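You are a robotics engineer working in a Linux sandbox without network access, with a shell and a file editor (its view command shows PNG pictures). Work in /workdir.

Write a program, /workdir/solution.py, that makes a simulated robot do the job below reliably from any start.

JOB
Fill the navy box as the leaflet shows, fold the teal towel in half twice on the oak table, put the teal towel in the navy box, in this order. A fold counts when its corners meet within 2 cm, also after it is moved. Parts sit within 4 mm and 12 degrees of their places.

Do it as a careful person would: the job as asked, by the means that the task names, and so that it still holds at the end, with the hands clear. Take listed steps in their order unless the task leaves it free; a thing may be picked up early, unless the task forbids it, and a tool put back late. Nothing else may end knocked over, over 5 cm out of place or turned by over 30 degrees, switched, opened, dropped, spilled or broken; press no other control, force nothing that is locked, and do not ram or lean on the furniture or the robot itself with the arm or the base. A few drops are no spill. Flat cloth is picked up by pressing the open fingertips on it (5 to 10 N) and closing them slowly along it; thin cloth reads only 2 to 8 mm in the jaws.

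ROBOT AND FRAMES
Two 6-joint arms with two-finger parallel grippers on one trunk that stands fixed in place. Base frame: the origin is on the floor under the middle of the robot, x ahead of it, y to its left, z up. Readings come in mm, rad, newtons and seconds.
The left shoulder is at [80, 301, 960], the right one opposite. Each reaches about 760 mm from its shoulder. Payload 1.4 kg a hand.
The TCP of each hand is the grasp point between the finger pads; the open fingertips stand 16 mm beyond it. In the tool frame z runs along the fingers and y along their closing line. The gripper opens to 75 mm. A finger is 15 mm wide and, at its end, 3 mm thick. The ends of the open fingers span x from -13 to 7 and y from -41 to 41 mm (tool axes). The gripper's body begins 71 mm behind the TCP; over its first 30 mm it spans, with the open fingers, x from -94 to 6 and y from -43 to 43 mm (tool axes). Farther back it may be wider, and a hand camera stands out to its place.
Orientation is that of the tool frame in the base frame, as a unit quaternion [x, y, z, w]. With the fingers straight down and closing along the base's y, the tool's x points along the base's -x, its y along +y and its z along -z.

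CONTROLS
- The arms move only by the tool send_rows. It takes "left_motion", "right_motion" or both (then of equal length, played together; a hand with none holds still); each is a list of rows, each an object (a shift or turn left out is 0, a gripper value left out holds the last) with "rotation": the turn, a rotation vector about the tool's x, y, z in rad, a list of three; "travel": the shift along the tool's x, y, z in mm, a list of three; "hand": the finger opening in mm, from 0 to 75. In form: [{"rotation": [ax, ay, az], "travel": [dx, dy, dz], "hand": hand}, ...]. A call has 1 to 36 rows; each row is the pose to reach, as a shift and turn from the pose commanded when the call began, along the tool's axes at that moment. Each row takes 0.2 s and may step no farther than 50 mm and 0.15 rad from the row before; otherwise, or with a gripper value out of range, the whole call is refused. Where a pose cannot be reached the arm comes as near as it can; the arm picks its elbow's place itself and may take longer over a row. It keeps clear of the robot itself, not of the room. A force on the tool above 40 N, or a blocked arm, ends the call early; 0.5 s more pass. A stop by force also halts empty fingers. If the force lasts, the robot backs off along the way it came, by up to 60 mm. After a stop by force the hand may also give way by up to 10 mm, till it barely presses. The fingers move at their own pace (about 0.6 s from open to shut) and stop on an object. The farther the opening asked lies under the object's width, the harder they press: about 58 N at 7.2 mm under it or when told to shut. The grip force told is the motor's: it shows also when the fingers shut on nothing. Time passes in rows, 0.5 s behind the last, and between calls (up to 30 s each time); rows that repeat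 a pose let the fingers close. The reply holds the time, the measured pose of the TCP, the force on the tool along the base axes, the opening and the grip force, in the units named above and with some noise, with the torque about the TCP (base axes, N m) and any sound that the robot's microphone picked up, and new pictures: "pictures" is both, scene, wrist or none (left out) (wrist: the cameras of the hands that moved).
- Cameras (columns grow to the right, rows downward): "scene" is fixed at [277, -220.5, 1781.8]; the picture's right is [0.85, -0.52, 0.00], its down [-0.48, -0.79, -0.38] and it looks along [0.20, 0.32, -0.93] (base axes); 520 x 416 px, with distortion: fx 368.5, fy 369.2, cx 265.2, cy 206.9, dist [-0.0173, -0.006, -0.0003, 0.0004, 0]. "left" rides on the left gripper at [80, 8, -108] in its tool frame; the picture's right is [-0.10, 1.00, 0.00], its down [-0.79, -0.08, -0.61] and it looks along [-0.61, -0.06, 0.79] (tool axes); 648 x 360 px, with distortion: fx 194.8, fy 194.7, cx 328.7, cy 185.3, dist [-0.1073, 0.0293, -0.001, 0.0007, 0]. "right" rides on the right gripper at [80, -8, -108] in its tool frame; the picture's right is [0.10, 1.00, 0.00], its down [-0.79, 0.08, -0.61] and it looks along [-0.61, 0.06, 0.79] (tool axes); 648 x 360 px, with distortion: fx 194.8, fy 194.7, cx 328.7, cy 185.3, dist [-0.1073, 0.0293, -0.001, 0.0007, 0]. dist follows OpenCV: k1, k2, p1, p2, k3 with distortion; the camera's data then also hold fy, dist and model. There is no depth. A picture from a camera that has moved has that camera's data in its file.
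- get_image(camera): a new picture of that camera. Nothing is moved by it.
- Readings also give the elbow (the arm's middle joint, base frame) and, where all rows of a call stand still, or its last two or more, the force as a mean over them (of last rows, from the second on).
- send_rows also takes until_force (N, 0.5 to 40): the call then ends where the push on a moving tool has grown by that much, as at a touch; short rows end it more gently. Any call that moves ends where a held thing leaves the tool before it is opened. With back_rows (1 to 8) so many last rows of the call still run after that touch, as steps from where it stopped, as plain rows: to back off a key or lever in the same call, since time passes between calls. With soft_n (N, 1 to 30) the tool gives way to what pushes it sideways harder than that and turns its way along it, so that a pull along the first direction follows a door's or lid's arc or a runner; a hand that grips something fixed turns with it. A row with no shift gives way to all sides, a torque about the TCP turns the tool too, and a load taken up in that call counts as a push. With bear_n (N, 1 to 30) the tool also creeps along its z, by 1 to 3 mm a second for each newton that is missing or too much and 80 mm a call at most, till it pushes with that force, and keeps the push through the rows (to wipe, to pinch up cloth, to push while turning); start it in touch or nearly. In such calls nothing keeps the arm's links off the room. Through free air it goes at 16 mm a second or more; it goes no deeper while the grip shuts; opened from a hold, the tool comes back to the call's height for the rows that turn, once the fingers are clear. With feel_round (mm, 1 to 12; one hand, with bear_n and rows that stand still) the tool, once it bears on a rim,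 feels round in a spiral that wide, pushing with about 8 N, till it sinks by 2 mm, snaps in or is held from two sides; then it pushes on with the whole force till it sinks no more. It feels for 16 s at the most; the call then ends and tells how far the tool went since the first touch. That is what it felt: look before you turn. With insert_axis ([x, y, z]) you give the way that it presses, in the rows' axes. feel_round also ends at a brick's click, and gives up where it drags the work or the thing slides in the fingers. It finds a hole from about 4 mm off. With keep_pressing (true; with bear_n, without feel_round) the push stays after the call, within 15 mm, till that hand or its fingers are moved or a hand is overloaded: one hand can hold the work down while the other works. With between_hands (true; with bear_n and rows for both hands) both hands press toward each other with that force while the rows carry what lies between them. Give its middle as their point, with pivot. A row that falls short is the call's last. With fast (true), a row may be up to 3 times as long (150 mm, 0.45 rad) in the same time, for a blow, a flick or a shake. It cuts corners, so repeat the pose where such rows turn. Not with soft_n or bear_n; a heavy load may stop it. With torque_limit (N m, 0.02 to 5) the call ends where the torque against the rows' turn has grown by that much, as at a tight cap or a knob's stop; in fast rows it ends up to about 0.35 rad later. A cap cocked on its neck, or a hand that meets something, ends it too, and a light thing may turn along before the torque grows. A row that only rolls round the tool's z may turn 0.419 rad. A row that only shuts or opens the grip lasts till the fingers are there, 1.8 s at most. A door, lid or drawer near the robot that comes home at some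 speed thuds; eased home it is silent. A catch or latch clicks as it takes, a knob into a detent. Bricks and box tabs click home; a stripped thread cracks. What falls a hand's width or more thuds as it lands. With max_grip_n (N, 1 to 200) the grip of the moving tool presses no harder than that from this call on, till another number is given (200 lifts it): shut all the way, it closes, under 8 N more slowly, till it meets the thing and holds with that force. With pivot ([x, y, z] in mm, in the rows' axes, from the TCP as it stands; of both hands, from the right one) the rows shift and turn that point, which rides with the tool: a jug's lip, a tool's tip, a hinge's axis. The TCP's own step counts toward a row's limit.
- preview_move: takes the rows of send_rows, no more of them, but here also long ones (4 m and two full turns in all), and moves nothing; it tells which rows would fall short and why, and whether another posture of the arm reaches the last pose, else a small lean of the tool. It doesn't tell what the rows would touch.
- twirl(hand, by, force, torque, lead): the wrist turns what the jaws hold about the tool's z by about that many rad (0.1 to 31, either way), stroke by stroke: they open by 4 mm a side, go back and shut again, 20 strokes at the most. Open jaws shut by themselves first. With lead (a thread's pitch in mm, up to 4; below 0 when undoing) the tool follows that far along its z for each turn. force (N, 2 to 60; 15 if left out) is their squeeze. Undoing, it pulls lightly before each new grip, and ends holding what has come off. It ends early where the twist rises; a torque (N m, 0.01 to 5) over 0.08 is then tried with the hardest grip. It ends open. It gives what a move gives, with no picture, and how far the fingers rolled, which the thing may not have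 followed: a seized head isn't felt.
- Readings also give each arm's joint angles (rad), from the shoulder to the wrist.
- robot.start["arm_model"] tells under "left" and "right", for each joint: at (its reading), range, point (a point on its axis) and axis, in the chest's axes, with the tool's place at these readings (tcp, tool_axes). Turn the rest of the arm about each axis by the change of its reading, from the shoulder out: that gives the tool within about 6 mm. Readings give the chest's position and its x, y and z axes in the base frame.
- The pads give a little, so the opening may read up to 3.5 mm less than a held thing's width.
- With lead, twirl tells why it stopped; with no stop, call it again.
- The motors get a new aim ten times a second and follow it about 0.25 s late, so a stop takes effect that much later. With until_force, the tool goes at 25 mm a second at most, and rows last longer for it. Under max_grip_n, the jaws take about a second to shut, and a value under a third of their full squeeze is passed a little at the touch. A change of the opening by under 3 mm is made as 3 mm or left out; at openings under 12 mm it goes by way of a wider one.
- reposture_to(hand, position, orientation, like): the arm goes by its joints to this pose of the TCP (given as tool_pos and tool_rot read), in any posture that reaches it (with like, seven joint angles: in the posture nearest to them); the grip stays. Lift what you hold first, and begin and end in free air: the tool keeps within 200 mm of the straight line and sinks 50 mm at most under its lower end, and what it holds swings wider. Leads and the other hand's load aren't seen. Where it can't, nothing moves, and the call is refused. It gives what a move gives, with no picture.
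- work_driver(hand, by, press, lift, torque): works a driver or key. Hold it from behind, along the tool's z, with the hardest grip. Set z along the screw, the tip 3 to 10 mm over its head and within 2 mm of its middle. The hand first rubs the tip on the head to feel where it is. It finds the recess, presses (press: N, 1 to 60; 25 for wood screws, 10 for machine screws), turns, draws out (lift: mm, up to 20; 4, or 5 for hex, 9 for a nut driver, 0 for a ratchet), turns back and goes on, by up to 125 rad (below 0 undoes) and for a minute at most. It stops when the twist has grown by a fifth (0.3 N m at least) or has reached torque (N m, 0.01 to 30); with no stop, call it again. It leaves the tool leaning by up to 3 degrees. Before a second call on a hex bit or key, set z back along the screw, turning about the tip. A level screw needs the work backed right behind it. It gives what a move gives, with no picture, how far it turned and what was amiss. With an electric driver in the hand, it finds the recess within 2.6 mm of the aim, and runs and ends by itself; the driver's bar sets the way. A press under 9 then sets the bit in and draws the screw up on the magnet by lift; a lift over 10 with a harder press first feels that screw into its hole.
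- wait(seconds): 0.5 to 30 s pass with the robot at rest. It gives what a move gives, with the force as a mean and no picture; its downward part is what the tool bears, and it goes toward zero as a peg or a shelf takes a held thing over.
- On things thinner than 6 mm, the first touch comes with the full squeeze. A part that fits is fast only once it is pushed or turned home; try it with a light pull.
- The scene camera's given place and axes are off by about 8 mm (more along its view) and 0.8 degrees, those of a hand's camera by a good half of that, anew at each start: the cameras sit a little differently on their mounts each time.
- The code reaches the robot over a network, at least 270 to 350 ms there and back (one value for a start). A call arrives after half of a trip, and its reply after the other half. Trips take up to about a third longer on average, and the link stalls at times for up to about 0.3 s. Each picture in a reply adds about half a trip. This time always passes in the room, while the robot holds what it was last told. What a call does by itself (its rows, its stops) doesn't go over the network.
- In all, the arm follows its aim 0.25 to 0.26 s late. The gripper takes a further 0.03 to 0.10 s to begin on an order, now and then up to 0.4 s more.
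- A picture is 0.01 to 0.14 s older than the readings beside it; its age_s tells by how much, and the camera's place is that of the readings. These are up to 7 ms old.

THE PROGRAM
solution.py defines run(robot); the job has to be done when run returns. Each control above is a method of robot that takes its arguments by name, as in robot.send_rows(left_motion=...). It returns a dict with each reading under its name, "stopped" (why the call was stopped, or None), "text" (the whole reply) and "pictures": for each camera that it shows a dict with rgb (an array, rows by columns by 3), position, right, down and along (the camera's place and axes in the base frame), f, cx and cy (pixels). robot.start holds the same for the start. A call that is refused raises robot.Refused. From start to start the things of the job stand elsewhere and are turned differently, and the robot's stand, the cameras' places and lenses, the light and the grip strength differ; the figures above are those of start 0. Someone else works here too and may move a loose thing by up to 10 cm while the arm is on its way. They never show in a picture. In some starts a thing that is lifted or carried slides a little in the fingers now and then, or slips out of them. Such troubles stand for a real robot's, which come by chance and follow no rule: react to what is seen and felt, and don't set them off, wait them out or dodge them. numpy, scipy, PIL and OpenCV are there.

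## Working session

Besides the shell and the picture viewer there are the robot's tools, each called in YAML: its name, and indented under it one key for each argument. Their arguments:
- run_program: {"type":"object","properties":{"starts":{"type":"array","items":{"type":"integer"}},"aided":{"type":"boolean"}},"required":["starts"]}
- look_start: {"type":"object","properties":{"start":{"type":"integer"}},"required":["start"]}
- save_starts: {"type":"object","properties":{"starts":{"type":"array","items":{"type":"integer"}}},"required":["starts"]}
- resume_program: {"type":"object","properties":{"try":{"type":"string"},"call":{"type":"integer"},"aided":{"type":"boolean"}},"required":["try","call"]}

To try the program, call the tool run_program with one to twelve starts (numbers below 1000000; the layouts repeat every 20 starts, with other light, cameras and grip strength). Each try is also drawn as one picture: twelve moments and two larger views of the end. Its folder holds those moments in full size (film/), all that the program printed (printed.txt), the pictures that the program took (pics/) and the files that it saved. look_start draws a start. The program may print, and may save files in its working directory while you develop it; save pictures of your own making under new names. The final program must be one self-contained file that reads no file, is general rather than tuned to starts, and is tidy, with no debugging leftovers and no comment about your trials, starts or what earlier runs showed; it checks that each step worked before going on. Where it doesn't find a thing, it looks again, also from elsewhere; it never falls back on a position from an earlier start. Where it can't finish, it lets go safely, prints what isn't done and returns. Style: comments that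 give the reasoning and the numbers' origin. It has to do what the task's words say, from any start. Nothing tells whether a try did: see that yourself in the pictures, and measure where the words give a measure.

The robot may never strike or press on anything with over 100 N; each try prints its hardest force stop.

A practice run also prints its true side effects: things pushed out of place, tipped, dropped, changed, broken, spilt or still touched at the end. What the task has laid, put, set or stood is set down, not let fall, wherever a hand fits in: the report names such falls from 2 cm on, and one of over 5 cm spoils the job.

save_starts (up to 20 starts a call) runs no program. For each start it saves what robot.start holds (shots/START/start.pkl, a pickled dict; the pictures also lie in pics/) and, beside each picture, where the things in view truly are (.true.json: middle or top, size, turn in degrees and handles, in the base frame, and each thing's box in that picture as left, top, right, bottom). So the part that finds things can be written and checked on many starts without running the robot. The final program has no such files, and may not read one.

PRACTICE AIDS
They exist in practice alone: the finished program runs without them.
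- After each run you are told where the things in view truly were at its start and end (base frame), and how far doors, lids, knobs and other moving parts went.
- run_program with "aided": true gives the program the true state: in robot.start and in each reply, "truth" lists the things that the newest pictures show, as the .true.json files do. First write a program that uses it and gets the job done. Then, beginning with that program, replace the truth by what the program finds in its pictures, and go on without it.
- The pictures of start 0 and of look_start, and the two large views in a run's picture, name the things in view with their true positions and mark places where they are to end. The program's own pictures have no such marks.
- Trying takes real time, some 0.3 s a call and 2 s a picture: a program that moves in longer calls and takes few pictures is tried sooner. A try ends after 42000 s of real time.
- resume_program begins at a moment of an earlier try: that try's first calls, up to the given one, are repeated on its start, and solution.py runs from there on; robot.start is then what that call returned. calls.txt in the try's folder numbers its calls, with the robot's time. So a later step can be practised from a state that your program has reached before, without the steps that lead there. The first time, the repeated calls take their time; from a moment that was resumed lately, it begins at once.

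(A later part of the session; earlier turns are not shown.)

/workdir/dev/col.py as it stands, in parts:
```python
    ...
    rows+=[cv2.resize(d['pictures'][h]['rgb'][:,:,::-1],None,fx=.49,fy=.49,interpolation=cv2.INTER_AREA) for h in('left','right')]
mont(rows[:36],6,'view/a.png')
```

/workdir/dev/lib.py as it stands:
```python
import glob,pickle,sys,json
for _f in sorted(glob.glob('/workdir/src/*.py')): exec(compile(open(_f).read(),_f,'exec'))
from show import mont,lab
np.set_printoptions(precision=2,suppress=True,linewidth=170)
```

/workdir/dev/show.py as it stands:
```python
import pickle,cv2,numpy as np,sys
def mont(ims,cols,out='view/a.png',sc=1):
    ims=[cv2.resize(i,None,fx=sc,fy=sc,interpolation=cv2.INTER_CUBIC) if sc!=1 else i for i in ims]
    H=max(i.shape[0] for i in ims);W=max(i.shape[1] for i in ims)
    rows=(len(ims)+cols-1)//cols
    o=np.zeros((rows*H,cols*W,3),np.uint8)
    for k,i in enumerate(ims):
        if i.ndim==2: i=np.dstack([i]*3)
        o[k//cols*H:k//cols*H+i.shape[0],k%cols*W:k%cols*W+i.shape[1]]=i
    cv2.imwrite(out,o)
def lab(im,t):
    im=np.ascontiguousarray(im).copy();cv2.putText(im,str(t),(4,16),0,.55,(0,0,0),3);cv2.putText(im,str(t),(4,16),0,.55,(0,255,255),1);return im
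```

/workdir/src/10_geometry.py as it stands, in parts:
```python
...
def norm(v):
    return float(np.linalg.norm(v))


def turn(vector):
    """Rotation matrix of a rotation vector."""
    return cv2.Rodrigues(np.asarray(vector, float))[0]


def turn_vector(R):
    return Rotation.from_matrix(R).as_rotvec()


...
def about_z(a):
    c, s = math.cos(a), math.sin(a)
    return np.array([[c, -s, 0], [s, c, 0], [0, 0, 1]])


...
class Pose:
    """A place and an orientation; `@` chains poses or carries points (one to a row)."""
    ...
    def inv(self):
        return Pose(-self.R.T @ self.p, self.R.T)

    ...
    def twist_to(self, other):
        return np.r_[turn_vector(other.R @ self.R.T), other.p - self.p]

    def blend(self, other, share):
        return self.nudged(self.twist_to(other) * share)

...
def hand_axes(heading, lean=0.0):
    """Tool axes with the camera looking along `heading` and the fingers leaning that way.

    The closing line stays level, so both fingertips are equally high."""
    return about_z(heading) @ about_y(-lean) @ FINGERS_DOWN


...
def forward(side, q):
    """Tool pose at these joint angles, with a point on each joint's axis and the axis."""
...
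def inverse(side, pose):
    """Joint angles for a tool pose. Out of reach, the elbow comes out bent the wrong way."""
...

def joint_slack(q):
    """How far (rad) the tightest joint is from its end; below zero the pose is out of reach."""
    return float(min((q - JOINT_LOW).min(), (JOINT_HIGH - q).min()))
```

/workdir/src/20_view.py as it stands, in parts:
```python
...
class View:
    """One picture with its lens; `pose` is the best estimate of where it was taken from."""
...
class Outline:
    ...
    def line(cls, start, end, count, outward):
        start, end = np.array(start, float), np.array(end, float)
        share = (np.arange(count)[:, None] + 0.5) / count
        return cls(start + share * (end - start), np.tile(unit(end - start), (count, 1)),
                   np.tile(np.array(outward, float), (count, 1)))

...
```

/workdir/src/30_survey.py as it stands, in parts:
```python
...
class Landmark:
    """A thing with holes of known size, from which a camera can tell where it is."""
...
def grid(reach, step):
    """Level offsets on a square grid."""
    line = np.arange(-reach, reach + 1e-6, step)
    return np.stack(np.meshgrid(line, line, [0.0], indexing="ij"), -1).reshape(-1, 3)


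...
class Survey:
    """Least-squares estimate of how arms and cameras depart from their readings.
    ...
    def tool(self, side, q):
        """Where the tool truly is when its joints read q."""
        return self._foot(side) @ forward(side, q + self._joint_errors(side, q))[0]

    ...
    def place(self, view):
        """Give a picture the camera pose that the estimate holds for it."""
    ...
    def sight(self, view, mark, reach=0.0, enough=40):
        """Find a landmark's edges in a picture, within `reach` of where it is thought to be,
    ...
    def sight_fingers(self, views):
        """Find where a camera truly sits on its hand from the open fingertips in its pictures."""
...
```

```bash
cd /workdir && cat > src/40_rig.py <<'E'


# ---------------------------------------------------------------- moving the arms

ROW_SHIFT = 42.0  # mm and
ROW_TURN = 0.125  # rad to a row: a sixth under the controller's limits
MAX_ROWS = 36
WIDE_OPEN = 75.0
# Dry friction leaves each joint about this far behind its aim.
JOINT_LAG = np.array([0.005, 0.005, 0.005, 0.005, 0.005, 0.005])


class Trouble(Exception):
    """A step that could not be done; the text says which."""


def paced(path, speed):
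    """Poses, a row apart, along path(share). The pace builds up and dies down over two rows,
    as the soft joints would swing after a sudden start."""
    shares = np.linspace(0, 1, 41)
    poses = [path(share) for share in shares]
    steps = np.array([a.twist_to(b) for a, b in zip(poses, poses[1:])])
    cost = np.r_[0, np.cumsum(np.maximum(np.linalg.norm(steps[:, :3], axis=1) / ROW_TURN,
                                         np.linalg.norm(steps[:, 3:], axis=1) / speed) + 1e-9)]
    pace = np.ones(math.ceil(cost[-1]) + (cost[-1] > 1))
    if len(pace) > 2:
        pace[[0, -1]] = 0.5
    return [path(share) for share in np.interp(np.cumsum(pace) / pace.sum() * cost[-1], cost, shares)]


class Arm:
    """One arm. Its methods take true poses; `aim` and `read` are poses as the motors tell them."""

    def __init__(self, rig, side):
        self.rig, self.side = rig, side
        self.aim = self.read

    def _reading(self, name):
        return self.rig.reply[f"{self.side}_{name}"]

    @property
    def read(self):
        return Pose(self._reading("tool_pos"), Rotation.from_quat(self._reading("tool_rot")).as_matrix())

    @property
    def joints(self):
        return inverse(self.side, self.read)

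    @property
    def pose(self):
        return self.rig.survey.tool(self.side, self.joints)

    @property
    def opening(self):
        return float(self._reading("gripper_width"))

    @property
    def force(self):
        return np.array(self.rig.reply.get(f"{self.side}_mean force", self._reading("ft_force")))

    def joints_for(self, pose):
        return self.rig.survey.joints_for(self.side, pose)

    def slack(self, pose):
        return joint_slack(self.joints_for(pose))

    def _reading_at(self, pose, lead=0.0):
        """The pose to ask for; `lead` is added to the joints."""
        q = self.joints_for(pose)
        if joint_slack(q) < -0.02:
            raise Trouble(f"the {self.side} arm cannot reach {np.round(pose.p)}")
        return forward(self.side, q + lead)[0]

    def line_to(self, pose, speed=ROW_SHIFT):
        """Rows along a straight line."""
        start, end = self.aim, self._reading_at(pose)
        return paced(lambda share: start.blend(end, share), speed)

    def swing_to(self, pose, speed=ROW_SHIFT):
        """Rows round the arm's foot: bearing, distance, height and the wrist's joints change
        evenly. Unlike a straight line, this stays within reach and within the joints' ranges."""
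        side, end = self.side, self._reading_at(pose)
        q0, q1 = inverse(side, self.aim), inverse(side, end)
        p0, p1 = ((at.p - SHOULDER[side]) @ about_z(q[0]) for at, q in ((self.aim, q0), (end, q1)))

        def path(share):
            q = q0 + (q1 - q0) * share
            by_joints = forward(side, q)[0]
            even = Pose(SHOULDER[side] + about_z(q[0]) @ (p0 + (p1 - p0) * share), by_joints.R)
            return by_joints.blend(even, np.clip(joint_slack(inverse(side, even)) / 0.1 + 0.5, 0, 1))

        return paced(path, speed)

    def play(self, poses, opening=None, **options):
        return self.rig.play({self: (poses, opening)}, **options)

    def move(self, pose, opening=None, speed=ROW_SHIFT, **options):
        return self.play(self.line_to(pose, speed), opening, **options)

    def swing(self, pose, opening=None, speed=ROW_SHIFT, **options):
        return self.play(self.swing_to(pose, speed), opening, **options)

    def grip(self, opening, **options):
        return self.play([self.aim], opening, **options)

    def settle(self, pose, within=0.6, tries=3):
        """Bring the tool closer to a pose than friction lets a plain move: each joint that has
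        yet to go is aimed past its goal by its lag, the others are left as they are."""
        goal = self.joints_for(pose)
        for _ in range(tries):
            if norm(self.pose.p - pose.p) < within:
                return
            gap, aimed = goal - self.joints, inverse(self.side, self.aim)
            strain = aimed - self.joints
            onward = np.where(strain * gap > 0, np.maximum(np.abs(strain), JOINT_LAG), JOINT_LAG)
            q = np.where(np.abs(gap) > 0.0008, goal + np.sign(gap) * onward, aimed)
            self.play([forward(self.side, q)[0]] * 2)

    def look(self):
        return self.rig.look(self.side)


class Rig:
    """The robot, its last reply and what has been learnt about its errors."""

    def __init__(self, robot):
        self.robot = robot
        self.reply = robot.start
        self.survey = Survey()
        self.left, self.right = Arm(self, "left"), Arm(self, "right")
        self.arms = {"left": self.left, "right": self.right}

    def play(self, tracks, **options):
        """Send each arm its poses (as read) and its opening, one number or one to a row.
        Tells whether all rows were run."""
        count = max(len(poses) for poses, _ in tracks.values())
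        for first in range(0, count, MAX_ROWS):
            numbers = range(first, min(first + MAX_ROWS, count))
            motions = {}
            for arm, (poses, opening) in tracks.items():
                rows = motions[f"{arm.side}_motion"] = []
                origin = arm.aim.inv()
                for k in numbers:
                    pose = poses[min(k, len(poses) - 1)]
                    step = origin @ pose
                    rows.append({"rotation": turn_vector(step.R).tolist(), "travel": step.p.tolist()})
                    if opening is not None:
                        rows[-1]["hand"] = float(np.ravel(opening)[min(k, np.size(opening) - 1)])
            self.reply = self.robot.send_rows(**motions, **options)
            whole = not self.reply["stopped"] and "out of reach" not in self.reply["text"]
            for arm, (poses, _) in tracks.items():
                plain = whole and not {"bear_n", "soft_n"} & set(options)
                arm.aim = poses[min(numbers[-1], len(poses) - 1)] if plain else arm.read
            if not whole:
                return False
        return True

    def view(self, name, reply):
        view = View(name, reply["pictures"][name])
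        if name != "scene":
            arm = self.arms[name]
            view.read, view.joints, view.opening = arm.read, arm.joints, arm.opening
        return self.survey.place(view)

    def look(self, name):
        reply = self.robot.get_image(camera=name)
        if "left_tool_pos" in reply:
            self.reply = reply
        return self.view(name, reply)
E
cat > dev/wrap.py <<'E'


# ================================================================ DEV WRAPPER (not in the final program)
import pickle as _pickle, sys as _sys, types as _types, traceback as _tb, os as _os, time as _time, builtins as _bi, io as _io
np.set_printoptions(precision=2, suppress=True, linewidth=200)
_out = None
def say(*a):
    global _out
    if _out is None: _out = open('out.txt', 'a')
    _bi.print(f'[{_REC.n} {_REC.clock:.0f}]', *a, file=_out); _out.flush()
class _P(_pickle.Pickler):
    def persistent_id(self, o):
        if isinstance(o, Rec): return 'robot'
        if isinstance(o, (type, _types.FunctionType)) and globals().get(getattr(o, '__name__', '')) is o and getattr(o, '__module__', None) == __name__: return 'g:' + o.__name__
class _U(_pickle.Unpickler):
    def persistent_load(self, k): return _REC if k == 'robot' else globals()[k[2:]]
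def checkpoint(tag, state):
    _P(open(f'ck_{tag}.pkl', 'wb')).dump((_REC.n, state)); say('checkpoint', tag)
def restore(path):
    n, state = _U(open(path, 'rb')).load(); _REC.n = n
    return state
class Rec:
    def __init__(s, robot):
        s.r = robot; s.n = 0; s.start = robot.start; s.Refused = robot.Refused; s.clock = 0; s.truth = {}
        s.f = open('log.pkl', 'wb'); s.note('start', {}, robot.start)
    def note(s, name, kw, r):
        s.clock = r.get('clock', s.clock)
        if r.get('pictures'):
            seen = {}
            for t in r.get('truth', []) or []:
                if 'top' in t: continue
                seen.setdefault(t['name'], []).append(t)
            s.truth.update(seen); s.seen = seen
        q = dict(r); q['pictures'] = {k: {**v, 'rgb': cv2.imencode('.png', v['rgb'])[1]} for k, v in (r.get('pictures') or {}).items()}
        _pickle.dump((s.n, name, kw, q), s.f); s.f.flush()
    def __getattr__(s, name):
        f = getattr(s.r, name)
        def g(**kw):
            r = f(**kw)
            if name != 'preview_move' or True: s.n += 1
            s.note(name, kw, r)
            if name == 'send_rows' and (r['stopped'] or 'out of reach' in r['text']):
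                say('  !', r['stopped'], [l for l in r['text'].split('\n') if 'out of reach' in l])
            return r
        return g
_real_run = run
def run(robot):
    global _REC
    _REC = Rec(robot); t0 = _time.time()
    try: _real_run(_REC)
    except Exception: say(_tb.format_exc()); _bi.print(_tb.format_exc()[-400:])
    say('real', round(_time.time() - t0))
E
cat > dev/build.py <<'E'
"""python3 dev/build.py [final | exp files...]"""
import glob,sys
s=''.join(open(f).read() for f in sorted(glob.glob('/workdir/src/*.py')))
if sys.argv[1:]!=['final']:
    for f in sys.argv[1:]: s+='\n\n'+open(f).read()
    s+=open('/workdir/dev/wrap.py').read()
compile(s,'solution.py','exec')
open('/workdir/solution.py','w').write(s);print(len(s.split('\n')),'lines')
E
cat >> dev/lib.py <<'E'
def load(run):
    import os
    f=open(glob.glob(f'/workdir/runs/{run}*/log.pkl')[0],'rb');L=[]
    while True:
        try: n,name,kw,r=pickle.load(f)
        except EOFError: return L
        for v in r['pictures'].values(): v['rgb']=cv2.imdecode(v['rgb'],1)
        L.append((n,name,kw,r))
def mk(r,h):
    v=View(h,r['pictures'][h])
    if h!='scene':
        v.read=Pose(r[h+'_tool_pos'],Rotation.from_quat(r[h+'_tool_rot']).as_matrix());v.joints=inverse(h,v.read);v.opening=r[h+'_gripper_width']
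    return v
E
mkdir -p exp; cat > exp/common.py <<'E'
def T(name,k=0): return _REC.truth[name][k]
def HP(p,heading=0,lean=0): return Pose(p,hand_axes(math.radians(heading),math.radians(lean)))
def tw(a): return np.r_[np.degrees(a[:3]),a[3:]]
class St: pass
def calibrate(robot):
    s=St(); rig=s.rig=Rig(robot); S=rig.survey; L,R=rig.left,rig.right
    rig.play({R:(R.swing_to(HP([200,-560,950],-60)),75),L:(L.swing_to(HP([200,560,950],60)),75)})
    v=rig.look('scene')
    b=T('navy box')['centre'];k=T('wooden stock block')
    box=s.box=Landmark(INSERT_OUTLINE,hole_in_insert,Pose([b[0],b[1],740]),[1e-4,1e-4,1e-4,.01,.01,.01])
    blk=s.blk=Landmark(BLOCK_OUTLINE,hole_in_block,Pose([*k['centre'][:2],740],about_z(np.radians(k['yaw']+90))),[1e-4,1e-4,.05,10,10,.01])
    say('scene',S.sight(v,box,20),S.sight(v,blk,20))
    for arm,mark,spots in ((R,box,[((-130,40,150),0,0),((-130,-60,110),-50,0),((-130,60,110),60,10),((-60,0,130),0,25),((-120,0,90),-80,10)]),
                           (L,blk,[((-70,0,170),0,0),((-60,60,130),-50,0),((-40,-20,130),70,10),((20,30,150),0,25)])):
        vs=[]
        for d,h,l in spots:
            arm.swing(HP(mark.pose@d,h,l));vs.append(arm.look())
        say(arm.side,'fingers',S.sight_fingers(vs),S.mount[arm.side])
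        for n,v in enumerate(vs):
            pre=S.place(v).tool;ok=S.sight(v,mark,36 if n<3 else 12);say(ok,tw(pre.twist_to(v.tool)))
    say(blk.pose.p,k['centre'])
    return s
E
cat > exp/e1.py <<'E'
def run(robot):
    s=calibrate(robot);checkpoint('cal',s)
    rig=s.rig;R=rig.right;L=rig.left
    rng=np.random.default_rng(0)
    for arm,p0,h in ((R,s.box.pose@[-130,40,110],70),(L,s.blk.pose@[-60,-60,140],0)):
      for i in range(8):
        P=HP(p0+rng.uniform(-1,1,3)*[20,20,15]*(1 if i<4 else .15),h,0)
        arm.move(P);say('move',arm.pose.p-P.p,1000*(inverse(arm.side,arm.aim)-arm.joints))
        for k in range(3):
            arm.settle(P,0.3,1);say('   settle',arm.pose.p-P.p,1000*(arm.joints_for(P)-arm.joints),1000*(inverse(arm.side,arm.aim)-arm.joints))
E
python3 dev/build.py exp/common.py exp/e1.py
```

```text
859 lines
```

run_program:
  starts: [3]
  aided: true

```text
start 3: the program ran to its end; ended at 119 s after 82 calls; force stops 0; side effects: none; picture: runs/005_start3/film.png
truly, at the start (base frame, mm): white gift ball middle [634.0, 341.0, 761.0], turned -126.0 degrees; yellow gift ball middle [635.0, 433.0, 761.0], turned 81.0 degrees; pink gift ball middle [538.0, 486.0, 761.0], turned 173.0 degrees; orange golf tee middle [349.0, 337.0, 781.0], turned -92.0 degrees; orange golf tee middle [384.0, 337.0, 781.0], turned -92.0 degrees; orange golf tee middle [420.0, 335.0, 781.0], turned -92.0 degrees; orange golf tee middle [456.0, 334.0, 781.0], turned -92.0 degrees; silver pitch repairer middle [504.0, 331.0, 782.0], turned -92.0 degrees; red ball marker middle [554.0, 329.0, 766.0], turned -92.0 degrees; teal towel middle [476.0, 81.0, 743.0], its own corners [[322.0, 271.0, 743.0], [342.0, -109.0, 743.0],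 [620.0, -105.0, 743.0], [601.0, 275.0, 745.0]], 100% lying open; oak table top [640.0, 50.0, 740.0], turned -90.0 degrees; navy box top [561.0, -285.0, 746.0], turned -90.0 degrees; wooden stock block middle [457.0, 370.0, 751.0], turned -92.0 degrees; navy box middle [500.0, -285.0, 757.0], turned -90.0 degrees
truly, at the end (base frame, mm): white gift ball middle [634.0, 341.0, 761.0], turned -126.0 degrees; yellow gift ball middle [635.0, 433.0, 761.0], turned 81.0 degrees; pink gift ball middle [538.0, 486.0, 761.0], turned 173.0 degrees; orange golf tee middle [349.0, 337.0, 781.0], turned -92.0 degrees; orange golf tee middle [384.0, 337.0, 781.0], turned -92.0 degrees; orange golf tee middle [420.0, 335.0, 781.0], turned -92.0 degrees; orange golf tee middle [456.0, 334.0, 781.0], turned -92.0 degrees; silver pitch repairer middle [504.0, 331.0, 782.0], turned -92.0 degrees; red ball marker middle [554.0, 329.0, 766.0], turned -92.0 degrees; teal towel middle [476.0, 81.0, 743.0], its own corners [[322.0, 271.0, 743.0], [342.0, -109.0, 743.0], [620.0, -105.0, 743.0], [601.0, 275.0, 745.0]], 100% lying open; oak table top [640.0, 50.0, 740.0], turned -90.0 degrees; navy box top [561.0, -285.0, 746.0], turned -90.0 degrees; navy box middle [500.0, -285.0, 757.0], turned -90.0 degrees; wooden stock block middle [457.0, 370.0, 751.0], turned -92.0 degrees
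```

```bash
cd /workdir && cat runs/005_start3/out.txt | cut -c1-190; tail -3 runs/005_start3/calls.txt; sed -n 1,6p runs/005_start3/calls.txt; ls runs/005_start3
```

```text
[2 4] scene True True
[12 23] right fingers 0 [0. 0. 0.]
[12 23] True [-1.73  2.52 -0.97  0.9  -4.51  0.07]
[12 23] True [ 0.11  0.25  0.23  0.79  5.21 -0.33]
[12 23] True [-0.3   0.23 -0.17  1.77 -2.4   0.38]
[12 23] True [ 0.23  0.02  0.23 -1.17  1.49 -0.58]
[12 23] True [ 0.13 -0.03 -0.03  0.51  1.7  -0.2 ]
[20 39] left fingers 4 [ 2.49  0.43 -2.07]
[20 39] True [-0.47 -0.5   2.6  -5.17  5.9   4.44]
[20 39] True [ 0.83 -0.16  0.08  0.68 -1.99  0.3 ]
[20 39] True [-1.02  0.17 -0.25  0.33  0.24  0.73]
[20 39] True [ 0.06  0.49  0.26 -0.11 -0.93 -2.45]
[20 39] [461.2  372.55 740.  ] [457.0, 370.0, 751.0]
[20 39] checkpoint cal
[21 46] move [ 0.98 -0.78 -1.57] [ 3.89 -6.53  1.81  4.47 -0.49  1.96]
[22 47]    settle [-0.66  0.94 -0.35] [-3.74  1.25 -3.32  1.87 -0.43 -3.2 ] [ 1.26 -5.28  1.68  6.87 -0.43  1.8 ]
[23 48]    settle [-0.66 -0.05  0.38] [ 0.14 -3.24  5.5  -8.73 -0.12  5.62] [-4.86  1.76  0.5  -1.86 -0.12  0.62]
[24 49]    settle [-0.31 -0.33 -0.72] [ 1.42 -1.02 -1.9   2.73 -0.35  4.43] [-3.58 -6.02  3.1  -2.27 -0.35  9.43]
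[25 50] move [ 1.97  0.54 -0.98] [-0.   -8.3   5.91  3.28  1.33  1.4 ]
[26 52]    settle [-0.95  0.44  0.44] [ 0.5   1.32  0.79 -5.27 -6.08 -4.53] [ 0.5  -6.98  6.7  -0.27 -1.08  0.47]
[27 53]    settle [-0.97 -0.59 -0.5 ] [ 3.08 -1.31 -0.63 -2.62 -3.52  1.17] [ 3.08  3.69  5.28 -7.62 -8.52 -3.83]
[28 54]    settle [-0.4   0.38 -0.34] [-3.06 -0.25 -1.58  0.82  1.85 -1.16] [ 1.94 -5.25  4.34 -6.8  -6.68  3.84]
[29 56] move [-1.95  0.4   0.35] [-4.2   5.42 -6.2  -0.48  1.83  2.76]
[30 57]    settle [ 0.45  1.14 -0.21] [-2.52 -3.    3.26 -0.17 -0.73  2.8 ] [-7.52  2.42 -2.94 -0.17  4.27  7.8 ]
[31 58]    settle [-1.22 -0.96 -0.53] [ 1.88  2.32 -5.68  1.41 -0.39 -1.63] [-5.63 -2.68 -0.68  1.41  4.61  6.17]
[32 59]    settle [-1.75  1.15 -0.17] [-2.32 -0.38 -0.14 -4.97 -5.33  2.65] [ 2.68  4.62 -5.14  0.03 -0.33 -2.35]
[33 60] move [-1.42  0.35  1.41] [ -0.91   1.29   4.22 -12.39  -3.08  -0.47]
[34 61]    settle [ 1.94 -0.01  0.3 ] [ 1.15 -1.61  4.06  2.55  1.61  0.29] [-3.85  3.39  9.06 -9.84 -3.39  0.29]
[35 63]    settle [-2.96  1.   -0.18] [ -3.73  -1.5    0.41 -10.08  -3.62   5.09] [ 1.27 -6.5   9.46 -5.08  1.38  5.09]
[36 64]    settle [-0.68 -1.47 -0.54] [ 2.9   1.37 -4.81  2.11  1.31 -2.69] [-2.1  -5.13  4.24 -2.97 -3.69  2.4 ]
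[37 65] move [ 1.51  1.71 -1.73] [-3.97 -8.03  3.12  7.18  0.55  5.4 ]
[38 66]    settle [-0.5  -0.96  0.72] [ 2.5   5.47 -3.79  0.41  0.17 -1.05] [-2.5  -2.56  1.21  7.58  0.17  4.35]
[39 67]    settle [-0.8   0.54  0.19] [-2.52 -1.33  2.04 -4.81  0.48  3.87] [ 2.48  3.67 -2.96  2.37  0.48 -1.13]
[40 69]    settle [ 0.21 -0.92  0.01] [ 3.83 -0.46  0.81 -0.77 -1.12 -0.75] [-1.17 -5.46  5.81 -5.77 -1.12  4.25]
[41 70] move [ 1.51 -0.51 -0.71] [ 4.13 -6.26  5.36  0.35 -1.94 -2.66]
[42 71]    settle [-0.43  0.48 -0.61] [-1.27 -2.18  0.02 -0.12 -1.08  1.53] [ 3.73 -8.44  5.39 -0.12 -6.08 -3.47]
[43 72]    settle [-0.16 -1.32 -0.83] [ 2.98 -4.82  1.66 -2.46  1.87 -1.68] [ -2.02 -13.26   7.02  -2.46  -4.22   3.32]
[44 73]    settle [-0.87  1.26  0.53] [-1.07  4.76 -2.58  0.05 -6.73  1.56] [ 3.93 -8.5   4.44 -4.95 -1.73 -3.44]
[45 74] move [-0.84  2.1   0.42] [-6.12  3.21 -1.78 -0.08 -2.67  2.06]
[46 76]    settle [ 1.05 -0.96 -0.89] [ 4.28 -4.27  1.77  2.36 -0.62 -4.  ] [-1.84  0.73 -3.23  2.36 -5.62  1.  ]
[47 77]    settle [-1.44 -0.1  -0.86] [-2.36 -3.4  -0.7  -3.52  2.21  0.84] [ 2.64 -8.4   4.3   1.48 -2.79 -4.16]
[48 78]    settle [-0.46 -0.09 -0.47] [ 3.45  1.14 -2.54  1.23 -6.93 -4.62] [-1.55 -7.26  2.46 -3.77 -1.93  0.38]
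[49 79] move [ 0.37 -0.32 -2.07] [ 2.8  -3.45 -4.19  8.96 -2.73 -2.44]
[50 80]    settle [-1.26  0.29 -0.9 ] [-1.86 -1.4  -2.63 -0.28 -0.65  0.46] [ 3.14 -6.4  -7.63  8.67 -5.65 -4.54]
[51 82]    settle [ 0.29 -1.59  0.89] [ 3.17 -1.22  4.53 -5.8   5.06  5.3 ] [-1.83 -7.62 -3.1   3.16  0.06  0.3 ]
[52 83]    settle [0.73 1.26 0.36] [-2.64  0.6   1.47  1.87 -1.15  1.36] [ 2.36 -7.02  6.47 -3.13  3.85  6.36]
[53 85] move [-1.28  0.59  0.16] [ -0.74  10.33 -14.02   9.24  -1.78   0.99]
[54 86]    settle [-0.07 -0.01 -0.23] [-0.59 -4.28  4.77 -5.01 -0.06 -5.19] [-0.59  6.05 -9.24  4.23 -5.06 -0.19]
[54 86]    settle [-0.07 -0.01 -0.23] [-0.59 -4.28  4.77 -5.01 -0.06 -5.19] [-0.59  6.05 -9.24  4.23 -5.06 -0.19]
[54 86]    settle [-0.07 -0.01 -0.23] [-0.59 -4.28  4.77 -5.01 -0.06 -5.19] [-0.59  6.05 -9.24  4.23 -5.06 -0.19]
[55 87] move [-2.12 -0.39  0.21] [ 0.92  4.15 -6.53 -2.06 -0.35 -0.71]
[56 88]    settle [0.89 1.12 0.01] [-2.55  1.85 -1.88  5.68 -1.76 -3.2 ] [ 2.45  6.85 -8.41  0.68 -1.76 -3.2 ]
[57 90]    settle [ 0.07 -1.19  0.03] [ 1.53  1.2  -1.52  1.63  4.    0.71] [-3.47  8.05 -9.93  6.63 -1.   -4.29]
[58 91]    settle [-0.33  1.42  0.41] [-3.15 -0.91  2.69 -4.19 -0.27  5.37] [ 1.85  7.14 -7.25  2.44  4.73  0.37]
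[59 92] move [-1.28  0.52 -1.28] [-2.09 -2.96 -1.91 -1.64  1.82  2.31]
[60 93]    settle [ 0.1  -0.48 -0.09] [ 2.88  1.07 -1.76  2.31 -3.89 -2.66] [-2.12 -3.93 -6.76 -2.69  1.11  2.34]
[61 94]    settle [0.2  0.52 0.22] [-1.32  0.96 -0.29  0.87  0.09  1.56] [ 3.68  5.96 -7.05  5.87 -4.91 -3.44]
[62 95]    settle [-0.31 -1.38  0.43] [ 3.49  1.21 -0.23 -1.48  0.06 -3.27] [-1.51  7.18 -6.98  4.39 -4.94  1.73]
[63 96] move [-1.27 -1.62 -1.04] [ 4.08  1.37 -6.9   3.08 -0.1  -3.86]
[64 98]    settle [-0.37  0.78 -0.84] [-1.57  0.   -3.56  3.21 -2.03 -2.21] [  3.43   5.   -10.46   8.21  -2.03  -7.21]
[65 99]    settle [ 0.78 -1.71  1.48] [ 5.06 -1.55  8.44 -7.34 -0.03  1.16] [ 0.06  3.45 -2.02  0.87 -5.03 -6.05]
[66 100]    settle [ 0.42 -0.41  0.18] [-0.59 -3.79  6.21 -4.96  1.9  -7.18] [ 4.41 -8.79 11.21 -9.96 -3.1  -2.18]
[67 101] move [ 1.24 -1.23 -2.71] [ 1.77 -9.84  3.36  3.98  1.88 -7.54]
[68 102]    settle [-1.01  1.18  0.26] [-2.01  5.53 -7.01  3.21 -1.97  4.24] [ 2.99 -4.31 -2.01  8.21  3.03 -3.3 ]
[69 104]    settle [-1.11 -1.63  0.28] [ 3.77  4.13 -5.22  0.6   1.95  0.46] [ -1.23   9.13 -10.22   8.81  -3.05   5.46]
[70 105]    settle [-0.69  0.78 -0.53] [-2.37 -2.25  0.44 -2.57 -0.26 -1.41] [ 2.63  6.88 -9.79  5.64  4.74  3.59]
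[71 106] move [ 0.31  0.87 -0.47] [-2.24 -0.23 -1.31  3.15  0.05  2.47]
[72 107]    settle [-0.19  0.27 -0.48] [-0.64 -2.09  0.78 -1.09 -0.12  0.86] [-5.64 -2.09 -4.22  3.91 -0.12  5.86]
[73 108]    settle [ 1.4  -0.63 -0.17] [ 2.51 -1.89  2.83  2.72 -1.85 -2.27] [-2.49 -6.89 -2.17 -2.28 -1.85  3.59]
[74 110]    settle [-2.18  0.87 -0.58] [-3.98  3.07 -7.89  0.26  3.75  4.22] [ 1.02 -3.82 -2.89  5.26 -1.25 -0.78]
[75 111] move [-1.62  1.17 -0.29] [-2.21  5.28 -9.32  3.72 -2.02  2.44]
[76 112]    settle [-0.03 -1.53  0.14] [ 2.01 -0.21  0.8  -1.18  4.   -3.78] [-2.99  5.06 -8.52  3.82 -1.    1.22]
[77 113]    settle [-0.3   1.67 -1.89] [-3.4  -3.29 -3.21  4.19 -2.12  3.61] [ 1.6   1.99  1.79 -0.81  2.88 -1.39]
[78 114]    settle [-0.52 -1.03 -1.17] [ 2.05 -1.68 -2.75  1.92  1.91  0.17] [-2.95 -6.68 -7.75  6.92 -3.09  5.17]
[79 116] move [-0.91  0.74 -0.61] [-1.91  2.28 -6.08  3.38 -0.01  2.14]
[80 117]    settle [ 0.17 -0.76 -0.1 ] [ 2.17  0.76 -1.29  2.09  0.08  0.06] [-2.83  5.76 -7.38  7.09  0.08  5.06]
[81 118]    settle [-0.91  1.04  0.39] [-2.48  1.5  -1.14 -2.73 -2.07 -3.31] [ 2.52  6.5  -8.52  4.36 -2.07  1.69]
[82 119]    settle [ 2.16 -0.56 -0.39] [ 2.08 -1.32  1.75  7.12  0.3   4.17] [-2.92  5.18 -6.76  2.12 -4.7  -0.83]
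[82 119] real 71
80 116.8 s send_rows
81 118.0 s send_rows
82 119.3 s send_rows
1 4.1 s send_rows
2 4.4 s get_image
3 7.8 s send_rows
4 8.1 s get_image
5 10.7 s send_rows
6 11.0 s get_image
calls.txt
ck_cal.pkl
film
film.png
log.pkl
out.txt
pics
printed.txt
solution.py
```

```bash
cd /workdir && cat > dev/lag.py <<'E'
from lib import *
import matplotlib; matplotlib.use('Agg'); import matplotlib.pyplot as plt
fig,ax=plt.subplots(2,3,figsize=(12,7));ax=ax.ravel()
for run in sys.argv[1:]:
  L=load(run)
  def rd(r,h): return Pose(r[h+'_tool_pos'],Rotation.from_quat(r[h+'_tool_rot']).as_matrix())
  for h,c in(('left','b'),('right','r')):
    aim=rd(L[0][3],h);q0=inverse(h,aim);D=[]
    for n,name,kw,r in L[1:]:
        q=inverse(h,rd(r,h))
        if name=='send_rows' and h+'_motion' in kw:
            row=kw[h+'_motion'][-1];aim=aim@Pose(row['travel'],turn(row['rotation']));qa=inverse(h,aim)
            D.append((qa-q0,qa-q))
        q0=q
    D=np.array(D)*1000
    for j in range(6): ax[j].plot(np.clip(D[:,0,j],-25,25),D[:,1,j],c+'.');ax[j].grid(True)
plt.savefig('view/a.png',dpi=75)
E
python3 dev/lag.py 005
```

```text
Traceback (most recent call last):
  File "/workdir/dev/lag.py", line 2, in <module>
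    import matplotlib; matplotlib.use('Agg'); import matplotlib.pyplot as plt
    ^^^^^^^^^^^^^^^^^
ModuleNotFoundError: No module named 'matplotlib'
```

```bash
cd /workdir && cat >> dev/show.py <<'E'
def scat(sets,xr,yr,W=330,H=240,title=''):
    im=np.full((H,W,3),255,np.uint8)
    X=lambda x:int((x-xr[0])/(xr[1]-xr[0])*(W-1));Y=lambda y:int((yr[1]-y)/(yr[1]-yr[0])*(H-1))
    for x in np.arange(np.ceil(xr[0]/xr[2])*xr[2],xr[1],xr[2]): cv2.line(im,(X(x),0),(X(x),H),(120,)*3 if abs(x)<1e-9 else (220,)*3)
    for y in np.arange(np.ceil(yr[0]/yr[2])*yr[2],yr[1],yr[2]): cv2.line(im,(0,Y(y)),(W,Y(y)),(120,)*3 if abs(y)<1e-9 else (220,)*3)
    for (xs,ys),c in zip(sets,[(255,0,0),(0,0,255),(0,160,0),(0,0,0),(200,0,200),(0,150,200)]*5):
        for x,y in zip(xs,ys): cv2.circle(im,(X(x),Y(y)),2,c,-1)
    cv2.putText(im,title,(4,14),0,.45,(0,0,0));cv2.rectangle(im,(0,0),(W-1,H-1),(0,0,0))
    return im
E
sed -i 's/from show import mont,lab/from show import mont,lab,scat/' dev/lib.py
cat > dev/lag.py <<'E'
from lib import *
S=[[] for j in range(6)]
for run in sys.argv[1:]:
  L=load(run)
  def rd(r,h): return Pose(r[h+'_tool_pos'],Rotation.from_quat(r[h+'_tool_rot']).as_matrix())
  for h,c in(('left','b'),('right','r')):
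    aim=rd(L[0][3],h);q0=inverse(h,aim);D=[]
    for n,name,kw,r in L[1:]:
        q=inverse(h,rd(r,h))
        if name=='send_rows' and h+'_motion' in kw:
            row=kw[h+'_motion'][-1];aim=aim@Pose(row['travel'],turn(row['rotation']));qa=inverse(h,aim)
            D.append((qa-q0,qa-q))
        q0=q
    D=np.array(D)*1000
    for j in range(6): S[j].append((np.clip(D[:,0,j],-28,28),D[:,1,j]))
mont([scat(S[j],(-30,30,5),(-15,15,5),title=f'J{j+1}') for j in range(6)],3)
E
python3 dev/lag.py 005
```

```text
Traceback (most recent call last):
  File "/workdir/dev/lag.py", line 9, in <module>
    q=inverse(h,rd(r,h))
                ~~^^^^^
  File "/workdir/dev/lag.py", line 5, in rd
    def rd(r,h): return Pose(r[h+'_tool_pos'],Rotation.from_quat(r[h+'_tool_rot']).as_matrix())
                             ~^^^^^^^^^^^^^^^
KeyError: 'left_tool_pos'
```

View /workdir/view/a.png

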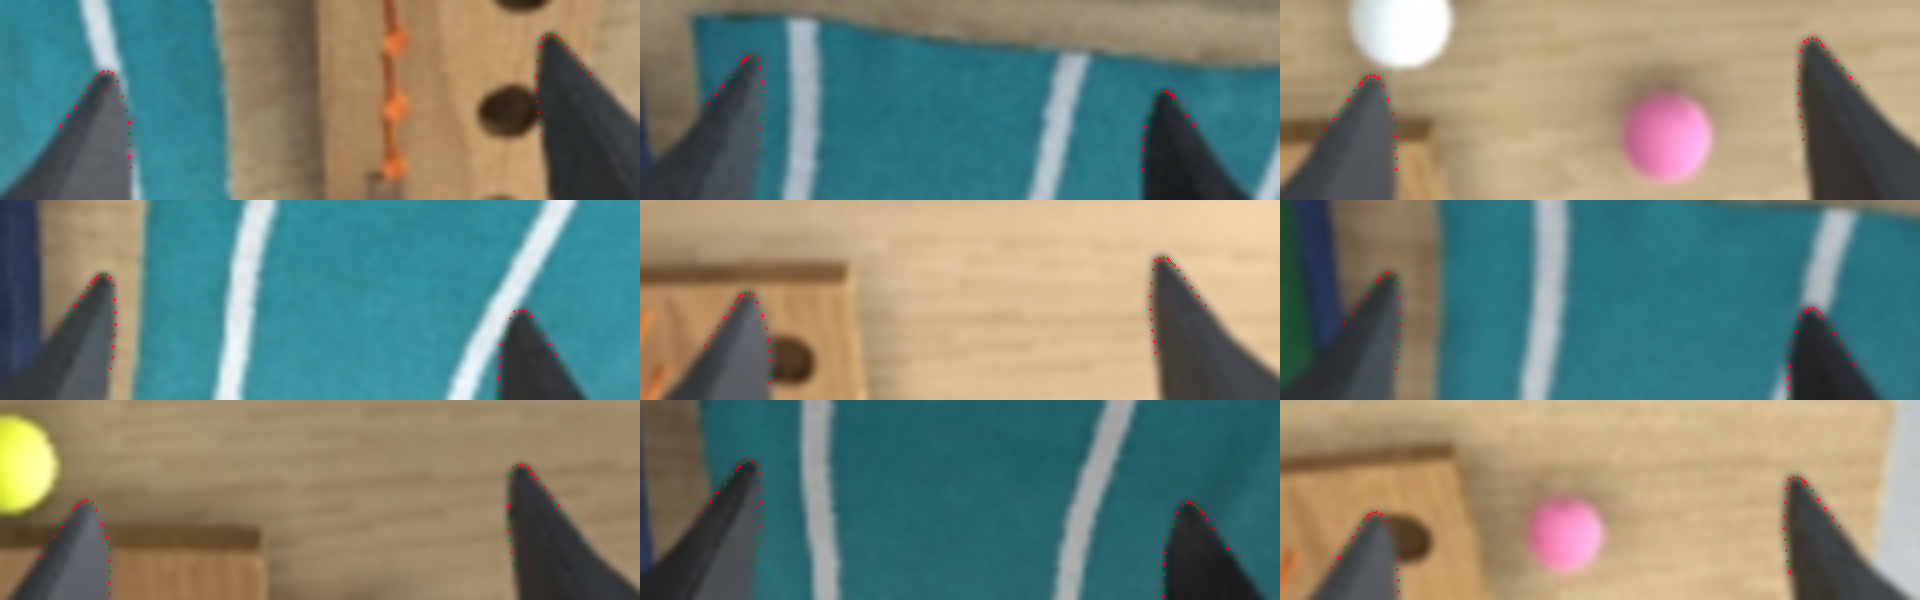

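```bash
cd /workdir && sed -i 's/        q=inverse(h,rd(r,h))/        if name!="send_rows": continue\n        q=inverse(h,rd(r,h))/' dev/lag.py && python3 dev/lag.py 005; cat > dev/x.py <<'E'
from lib import *
L=load('005')
print([k for k in L[4][3]],L[4][3]['text'])
for (n,name,kw,r),(n2,name2,kw2,r2) in zip(L,L[1:]):
    if name2=='get_image' and kw2['camera']!='scene':
        h=kw2['camera'];v=View(h,r2['pictures'][h]);rd=Pose(r[h+'_tool_pos'],Rotation.from_quat(r[h+'_tool_rot']).as_matrix())
        c=rd.inv()@v.told;print(h,c.p,1000*turn_vector(c.R),r2['pictures'][h]['age_s'])
for h in('left','right'):
  A=[]
  for s in range(20):
    r=pickle.load(open(f'shots/{s}/start.pkl','rb'));v=mk(r,h);c=v.read.inv()@v.told;A.append(np.r_[c.p,1000*turn_vector(c.R)])
  print(h,np.mean(A,0),np.std(A,0))
E
python3 dev/x.py
```

```text
['stopped', 'text', 'taken', 'truth', 'pictures'] taken
right [  80.75   -6.5  -106.95] [-535.42 -484.26 1413.52] 0.042
right [  80.18   -6.99 -107.26] [-532.28 -482.44 1415.81] 0.017
right [  80.44   -6.71 -106.81] [-533.71 -485.37 1415.54] 0.028
right [  80.54   -7.   -106.66] [-535.46 -486.94 1413.61] 0.043
right [  81.44   -6.97 -107.36] [-536.57 -482.69 1413.83] 0.015
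left [  78.76    7.67 -107.4 ] [-497.54 -548.8  1601.67] 0.014
left [  79.1     8.16 -106.04] [-499.85 -548.09 1603.08] 0.043
left [  78.69    8.08 -107.33] [-495.29 -548.45 1600.1 ] 0.027
left [  78.75    7.78 -107.16] [-496.62 -547.39 1600.26] 0.032
left [  78.86    8.05 -107.35 -496.45 -547.73 1601.59] [0.19 0.22 0.19 1.66 1.32 1.27]
right [  80.39   -7.   -106.94 -533.8  -484.27 1415.96] [0.3  0.24 0.27 1.17 1.45 1.12]
```

View /workdir/view/a.png

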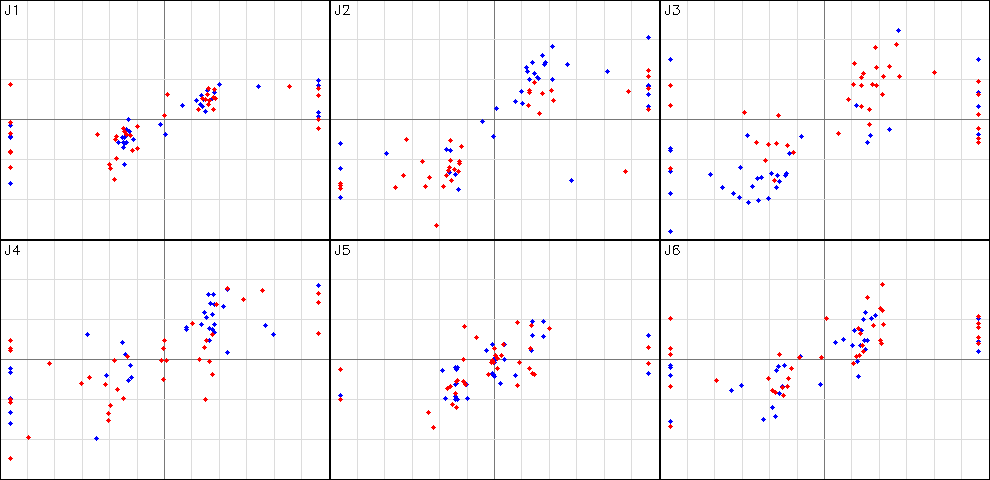

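```bash
cd /workdir && cat > dev/x.py <<'E'
from lib import *
for h in('left','right'):
  A=[];B=[]
  for s in range(20):
    r=pickle.load(open(f'shots/{s}/start.pkl','rb'));v=mk(r,h);q=np.delete(r[h+'_joint angles'],2);
    qi=v.joints;B.append(q-qi)
    q=q-np.array([0,0,0,0,np.pi/2,0]);
    if s<2: print(q,qi)
    q=q*[1,1,1,1,1,1]
    c=forward(h,q)[0].inv()@v.told;A.append(np.r_[c.p,1000*turn_vector(c.R)])
  print(h,np.mean(A,0),np.std(A,0),np.mean(B,0),1000*np.std(B,0))
L=load('005')
for n,name,kw,r in L[1:20]:
    if name=='send_rows':
        for h in('left','right'):
            if h+'_motion' in kw: print(r[h+'_joint angles'],np.round(inverse(h,Pose(r[h+'_tool_pos'],Rotation.from_quat(r[h+'_tool_rot']).as_matrix())),3).tolist())
E
python3 dev/x.py
```

```text
[-0.04  0.14  1.51  1.49  0.   -0.04] [ 0.04  0.14  1.52  1.49  0.   -0.04]
[-0.93  0.02  1.76  1.35  0.01 -0.92] [ 0.92  0.02  1.75  1.35  0.01 -0.92]
left [ 297.66 -138.88 -109.61 -611.5   -93.57  308.57] [115.93 124.     1.64  53.48 237.47 674.78] [-1.35 -0.   -0.   -0.    1.57 -0.  ] [704.45   1.13   1.23   1.17   0.91   1.05]
[ 0.84  0.43  1.38  1.33 -0.    0.83] [ 0.84  0.43  1.38  1.33  0.01 -0.83]
[0.84 0.43 1.37 1.33 0.   0.84] [ 0.84  0.43  1.37  1.33 -0.   -0.84]
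right [ -38.87  117.73 -107.16  -71.87 -168.94  496.06] [  32.49   24.6     0.74  112.67  950.17 2787.38] [ 0.   -0.   -0.   -0.    1.57  1.56] [  0.84   1.09   1.61   1.09   9.39 355.61]
[-1.068, 0.257, 0.0, 1.653, 1.236, 1.573, -0.03] [1.068, 0.258, 1.652, 1.238, 0.001, -0.03]
[-1.072, 0.271, 0.0, 1.646, 1.232, 1.574, -0.023] [-1.071, 0.27, 1.647, 1.231, -0.004, 0.021]
[0.155, 0.372, 0.0, 1.738, 1.026, 1.567, 0.159] [0.155, 0.372, 1.738, 1.027, 0.003, -0.159]
[-0.223, 0.394, 0.0, 1.88, 0.864, 1.573, 0.646] [-0.223, 0.393, 1.883, 0.863, -0.003, -0.645]
[0.265, 0.304, 0.0, 1.997, 0.726, 1.45, -0.766] [0.266, 0.304, 1.997, 0.725, 0.121, 0.766]
[0.044, 0.279, 0.0, 1.984, 0.454, 1.588, 0.035] [0.043, 0.28, 1.981, 0.458, -0.017, -0.035]
[-0.002, 0.33, 0.0, 2.037, 0.733, 1.738, 1.389] [-0.002, 0.33, 2.038, 0.732, -0.167, -1.388]
[-0.206, 0.445, 0.0, 1.555, 1.145, 1.571, -0.197] [0.207, 0.445, 1.555, 1.146, -0.001, -0.197]
[-0.264, 0.496, 0.0, 1.635, 1.007, 1.573, -1.133] [0.263, 0.496, 1.635, 1.008, 0.003, -1.132]
[-0.187, 0.426, 0.0, 1.738, 0.894, 1.717, 1.026] [0.187, 0.426, 1.738, 0.894, 0.147, 1.025]
[-0.255, 0.449, 0.0, 1.653, 0.627, 1.468, -0.232] [0.256, 0.447, 1.654, 0.625, -0.103, -0.232]
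```

```bash
cd /workdir && python3 - <<'E'
import re
s=open('src/10_geometry.py').read()
s=s.replace('''def joint_slack(q):''','''def joints_of(side, readings):
    """The robot's seven joint readings (mirrored on the left, the third unused) as used here."""
    yaw, shoulder, _, elbow, pitch, wrist, roll = readings
    mirror = -1 if side == "left" else 1
    return np.array([mirror * yaw, shoulder, elbow, pitch, mirror * (math.pi / 2 - wrist), -mirror * roll])


def joint_slack(q):''')
open('src/10_geometry.py','w').write(s)
s=open('src/40_rig.py').read()
s=s.replace('''        return Pose(self._reading("tool_pos"), Rotation.from_quat(self._reading("tool_rot")).as_matrix())
''','''        return forward(self.side, self.joints)[0]
''').replace('''        return inverse(self.side, self.read)
''','''        return joints_of(self.side, self._reading("joint angles"))
''').replace('[0.005, 0.005, 0.005, 0.005, 0.005, 0.005]','[0.0025, 0.0055, 0.0055, 0.003, 0.002, 0.002]')
s=s.replace('''        reply = self.robot.get_image(camera=name)
        if "left_tool_pos" in reply:
            self.reply = reply
        return self.view(name, reply)''','''        return self.view(name, self.robot.get_image(camera=name))''')
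open('src/40_rig.py','w').write(s)
s=open('dev/lib.py').read()
s=s.replace("v.read=Pose(r[h+'_tool_pos'],Rotation.from_quat(r[h+'_tool_rot']).as_matrix());v.joints=inverse(h,v.read);","v.joints=joints_of(h,r[h+'_joint angles']);v.read=forward(h,v.joints)[0];")
s=s.replace("        L.append((n,name,kw,r))","        if name=='get_image': r={**L[-1][3],**r}\n        L.append((n,name,kw,r))")
open('dev/lib.py','w').write(s)
E
cat > dev/x.py <<'E'
from lib import *
for h in('left','right'):
  A=[];B=[]
  for s in range(20):
    r=pickle.load(open(f'shots/{s}/start.pkl','rb'));v=mk(r,h)
    c=v.read.inv()@v.told;A.append(np.r_[c.p,1000*turn_vector(c.R)]);B.append(v.read.p-r[h+'_tool_pos'])
  print(h,np.mean(A,0),np.std(A,0),np.mean(B,0),np.std(B,0))
  for n,name,kw,r in load('005'):
    if h in r['pictures']:
      v=mk(r,h);c=v.read.inv()@v.told;print(np.r_[c.p,1000*turn_vector(c.R)]-np.mean(A,0))
E
python3 dev/x.py; sed -i "s/return Pose(r\[h+'_tool_pos'\].*/return forward(h,joints_of(h,r[h+'_joint angles']))[0]/" dev/lag.py; python3 dev/lag.py 005
```

```text
left [  78.77    8.02 -107.31 -496.16 -547.77 1601.64] [0.17 0.2  0.2  1.41 1.41 1.26] [-0.07  0.06  0.06] [0.23 0.17 0.2 ]
[-0.22  0.14 -0.27 -1.26 -0.58 -0.42]
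[ 0.24 -0.14 -0.19  0.07 -1.41 -1.33]
[-0.04 -0.07  1.23 -2.24  0.1   1.6 ]
[-0.13  0.15 -0.11  0.23 -1.36 -0.82]
[-0.26 -0.04 -0.05 -3.69 -0.84 -1.84]
right [  80.38   -7.08 -106.95 -533.46 -484.1  1415.83] [0.28 0.16 0.26 1.11 1.42 1.43] [0.02 0.09 0.02] [0.24 0.27 0.23]
[-0.02 -0.1   0.08 -0.68 -1.57 -0.15]
[ 0.52  0.63 -0.16 -0.77  0.15 -2.3 ]
[ 0.21 -0.3  -0.07  1.11  1.62 -1.85]
[-0.38  0.32  0.17 -0.51 -2.11 -2.37]
[-0.12 -0.04 -0.12 -0.34 -1.77 -0.73]
[ 1.16 -0.22 -0.15 -2.83  1.95 -3.4 ]
```

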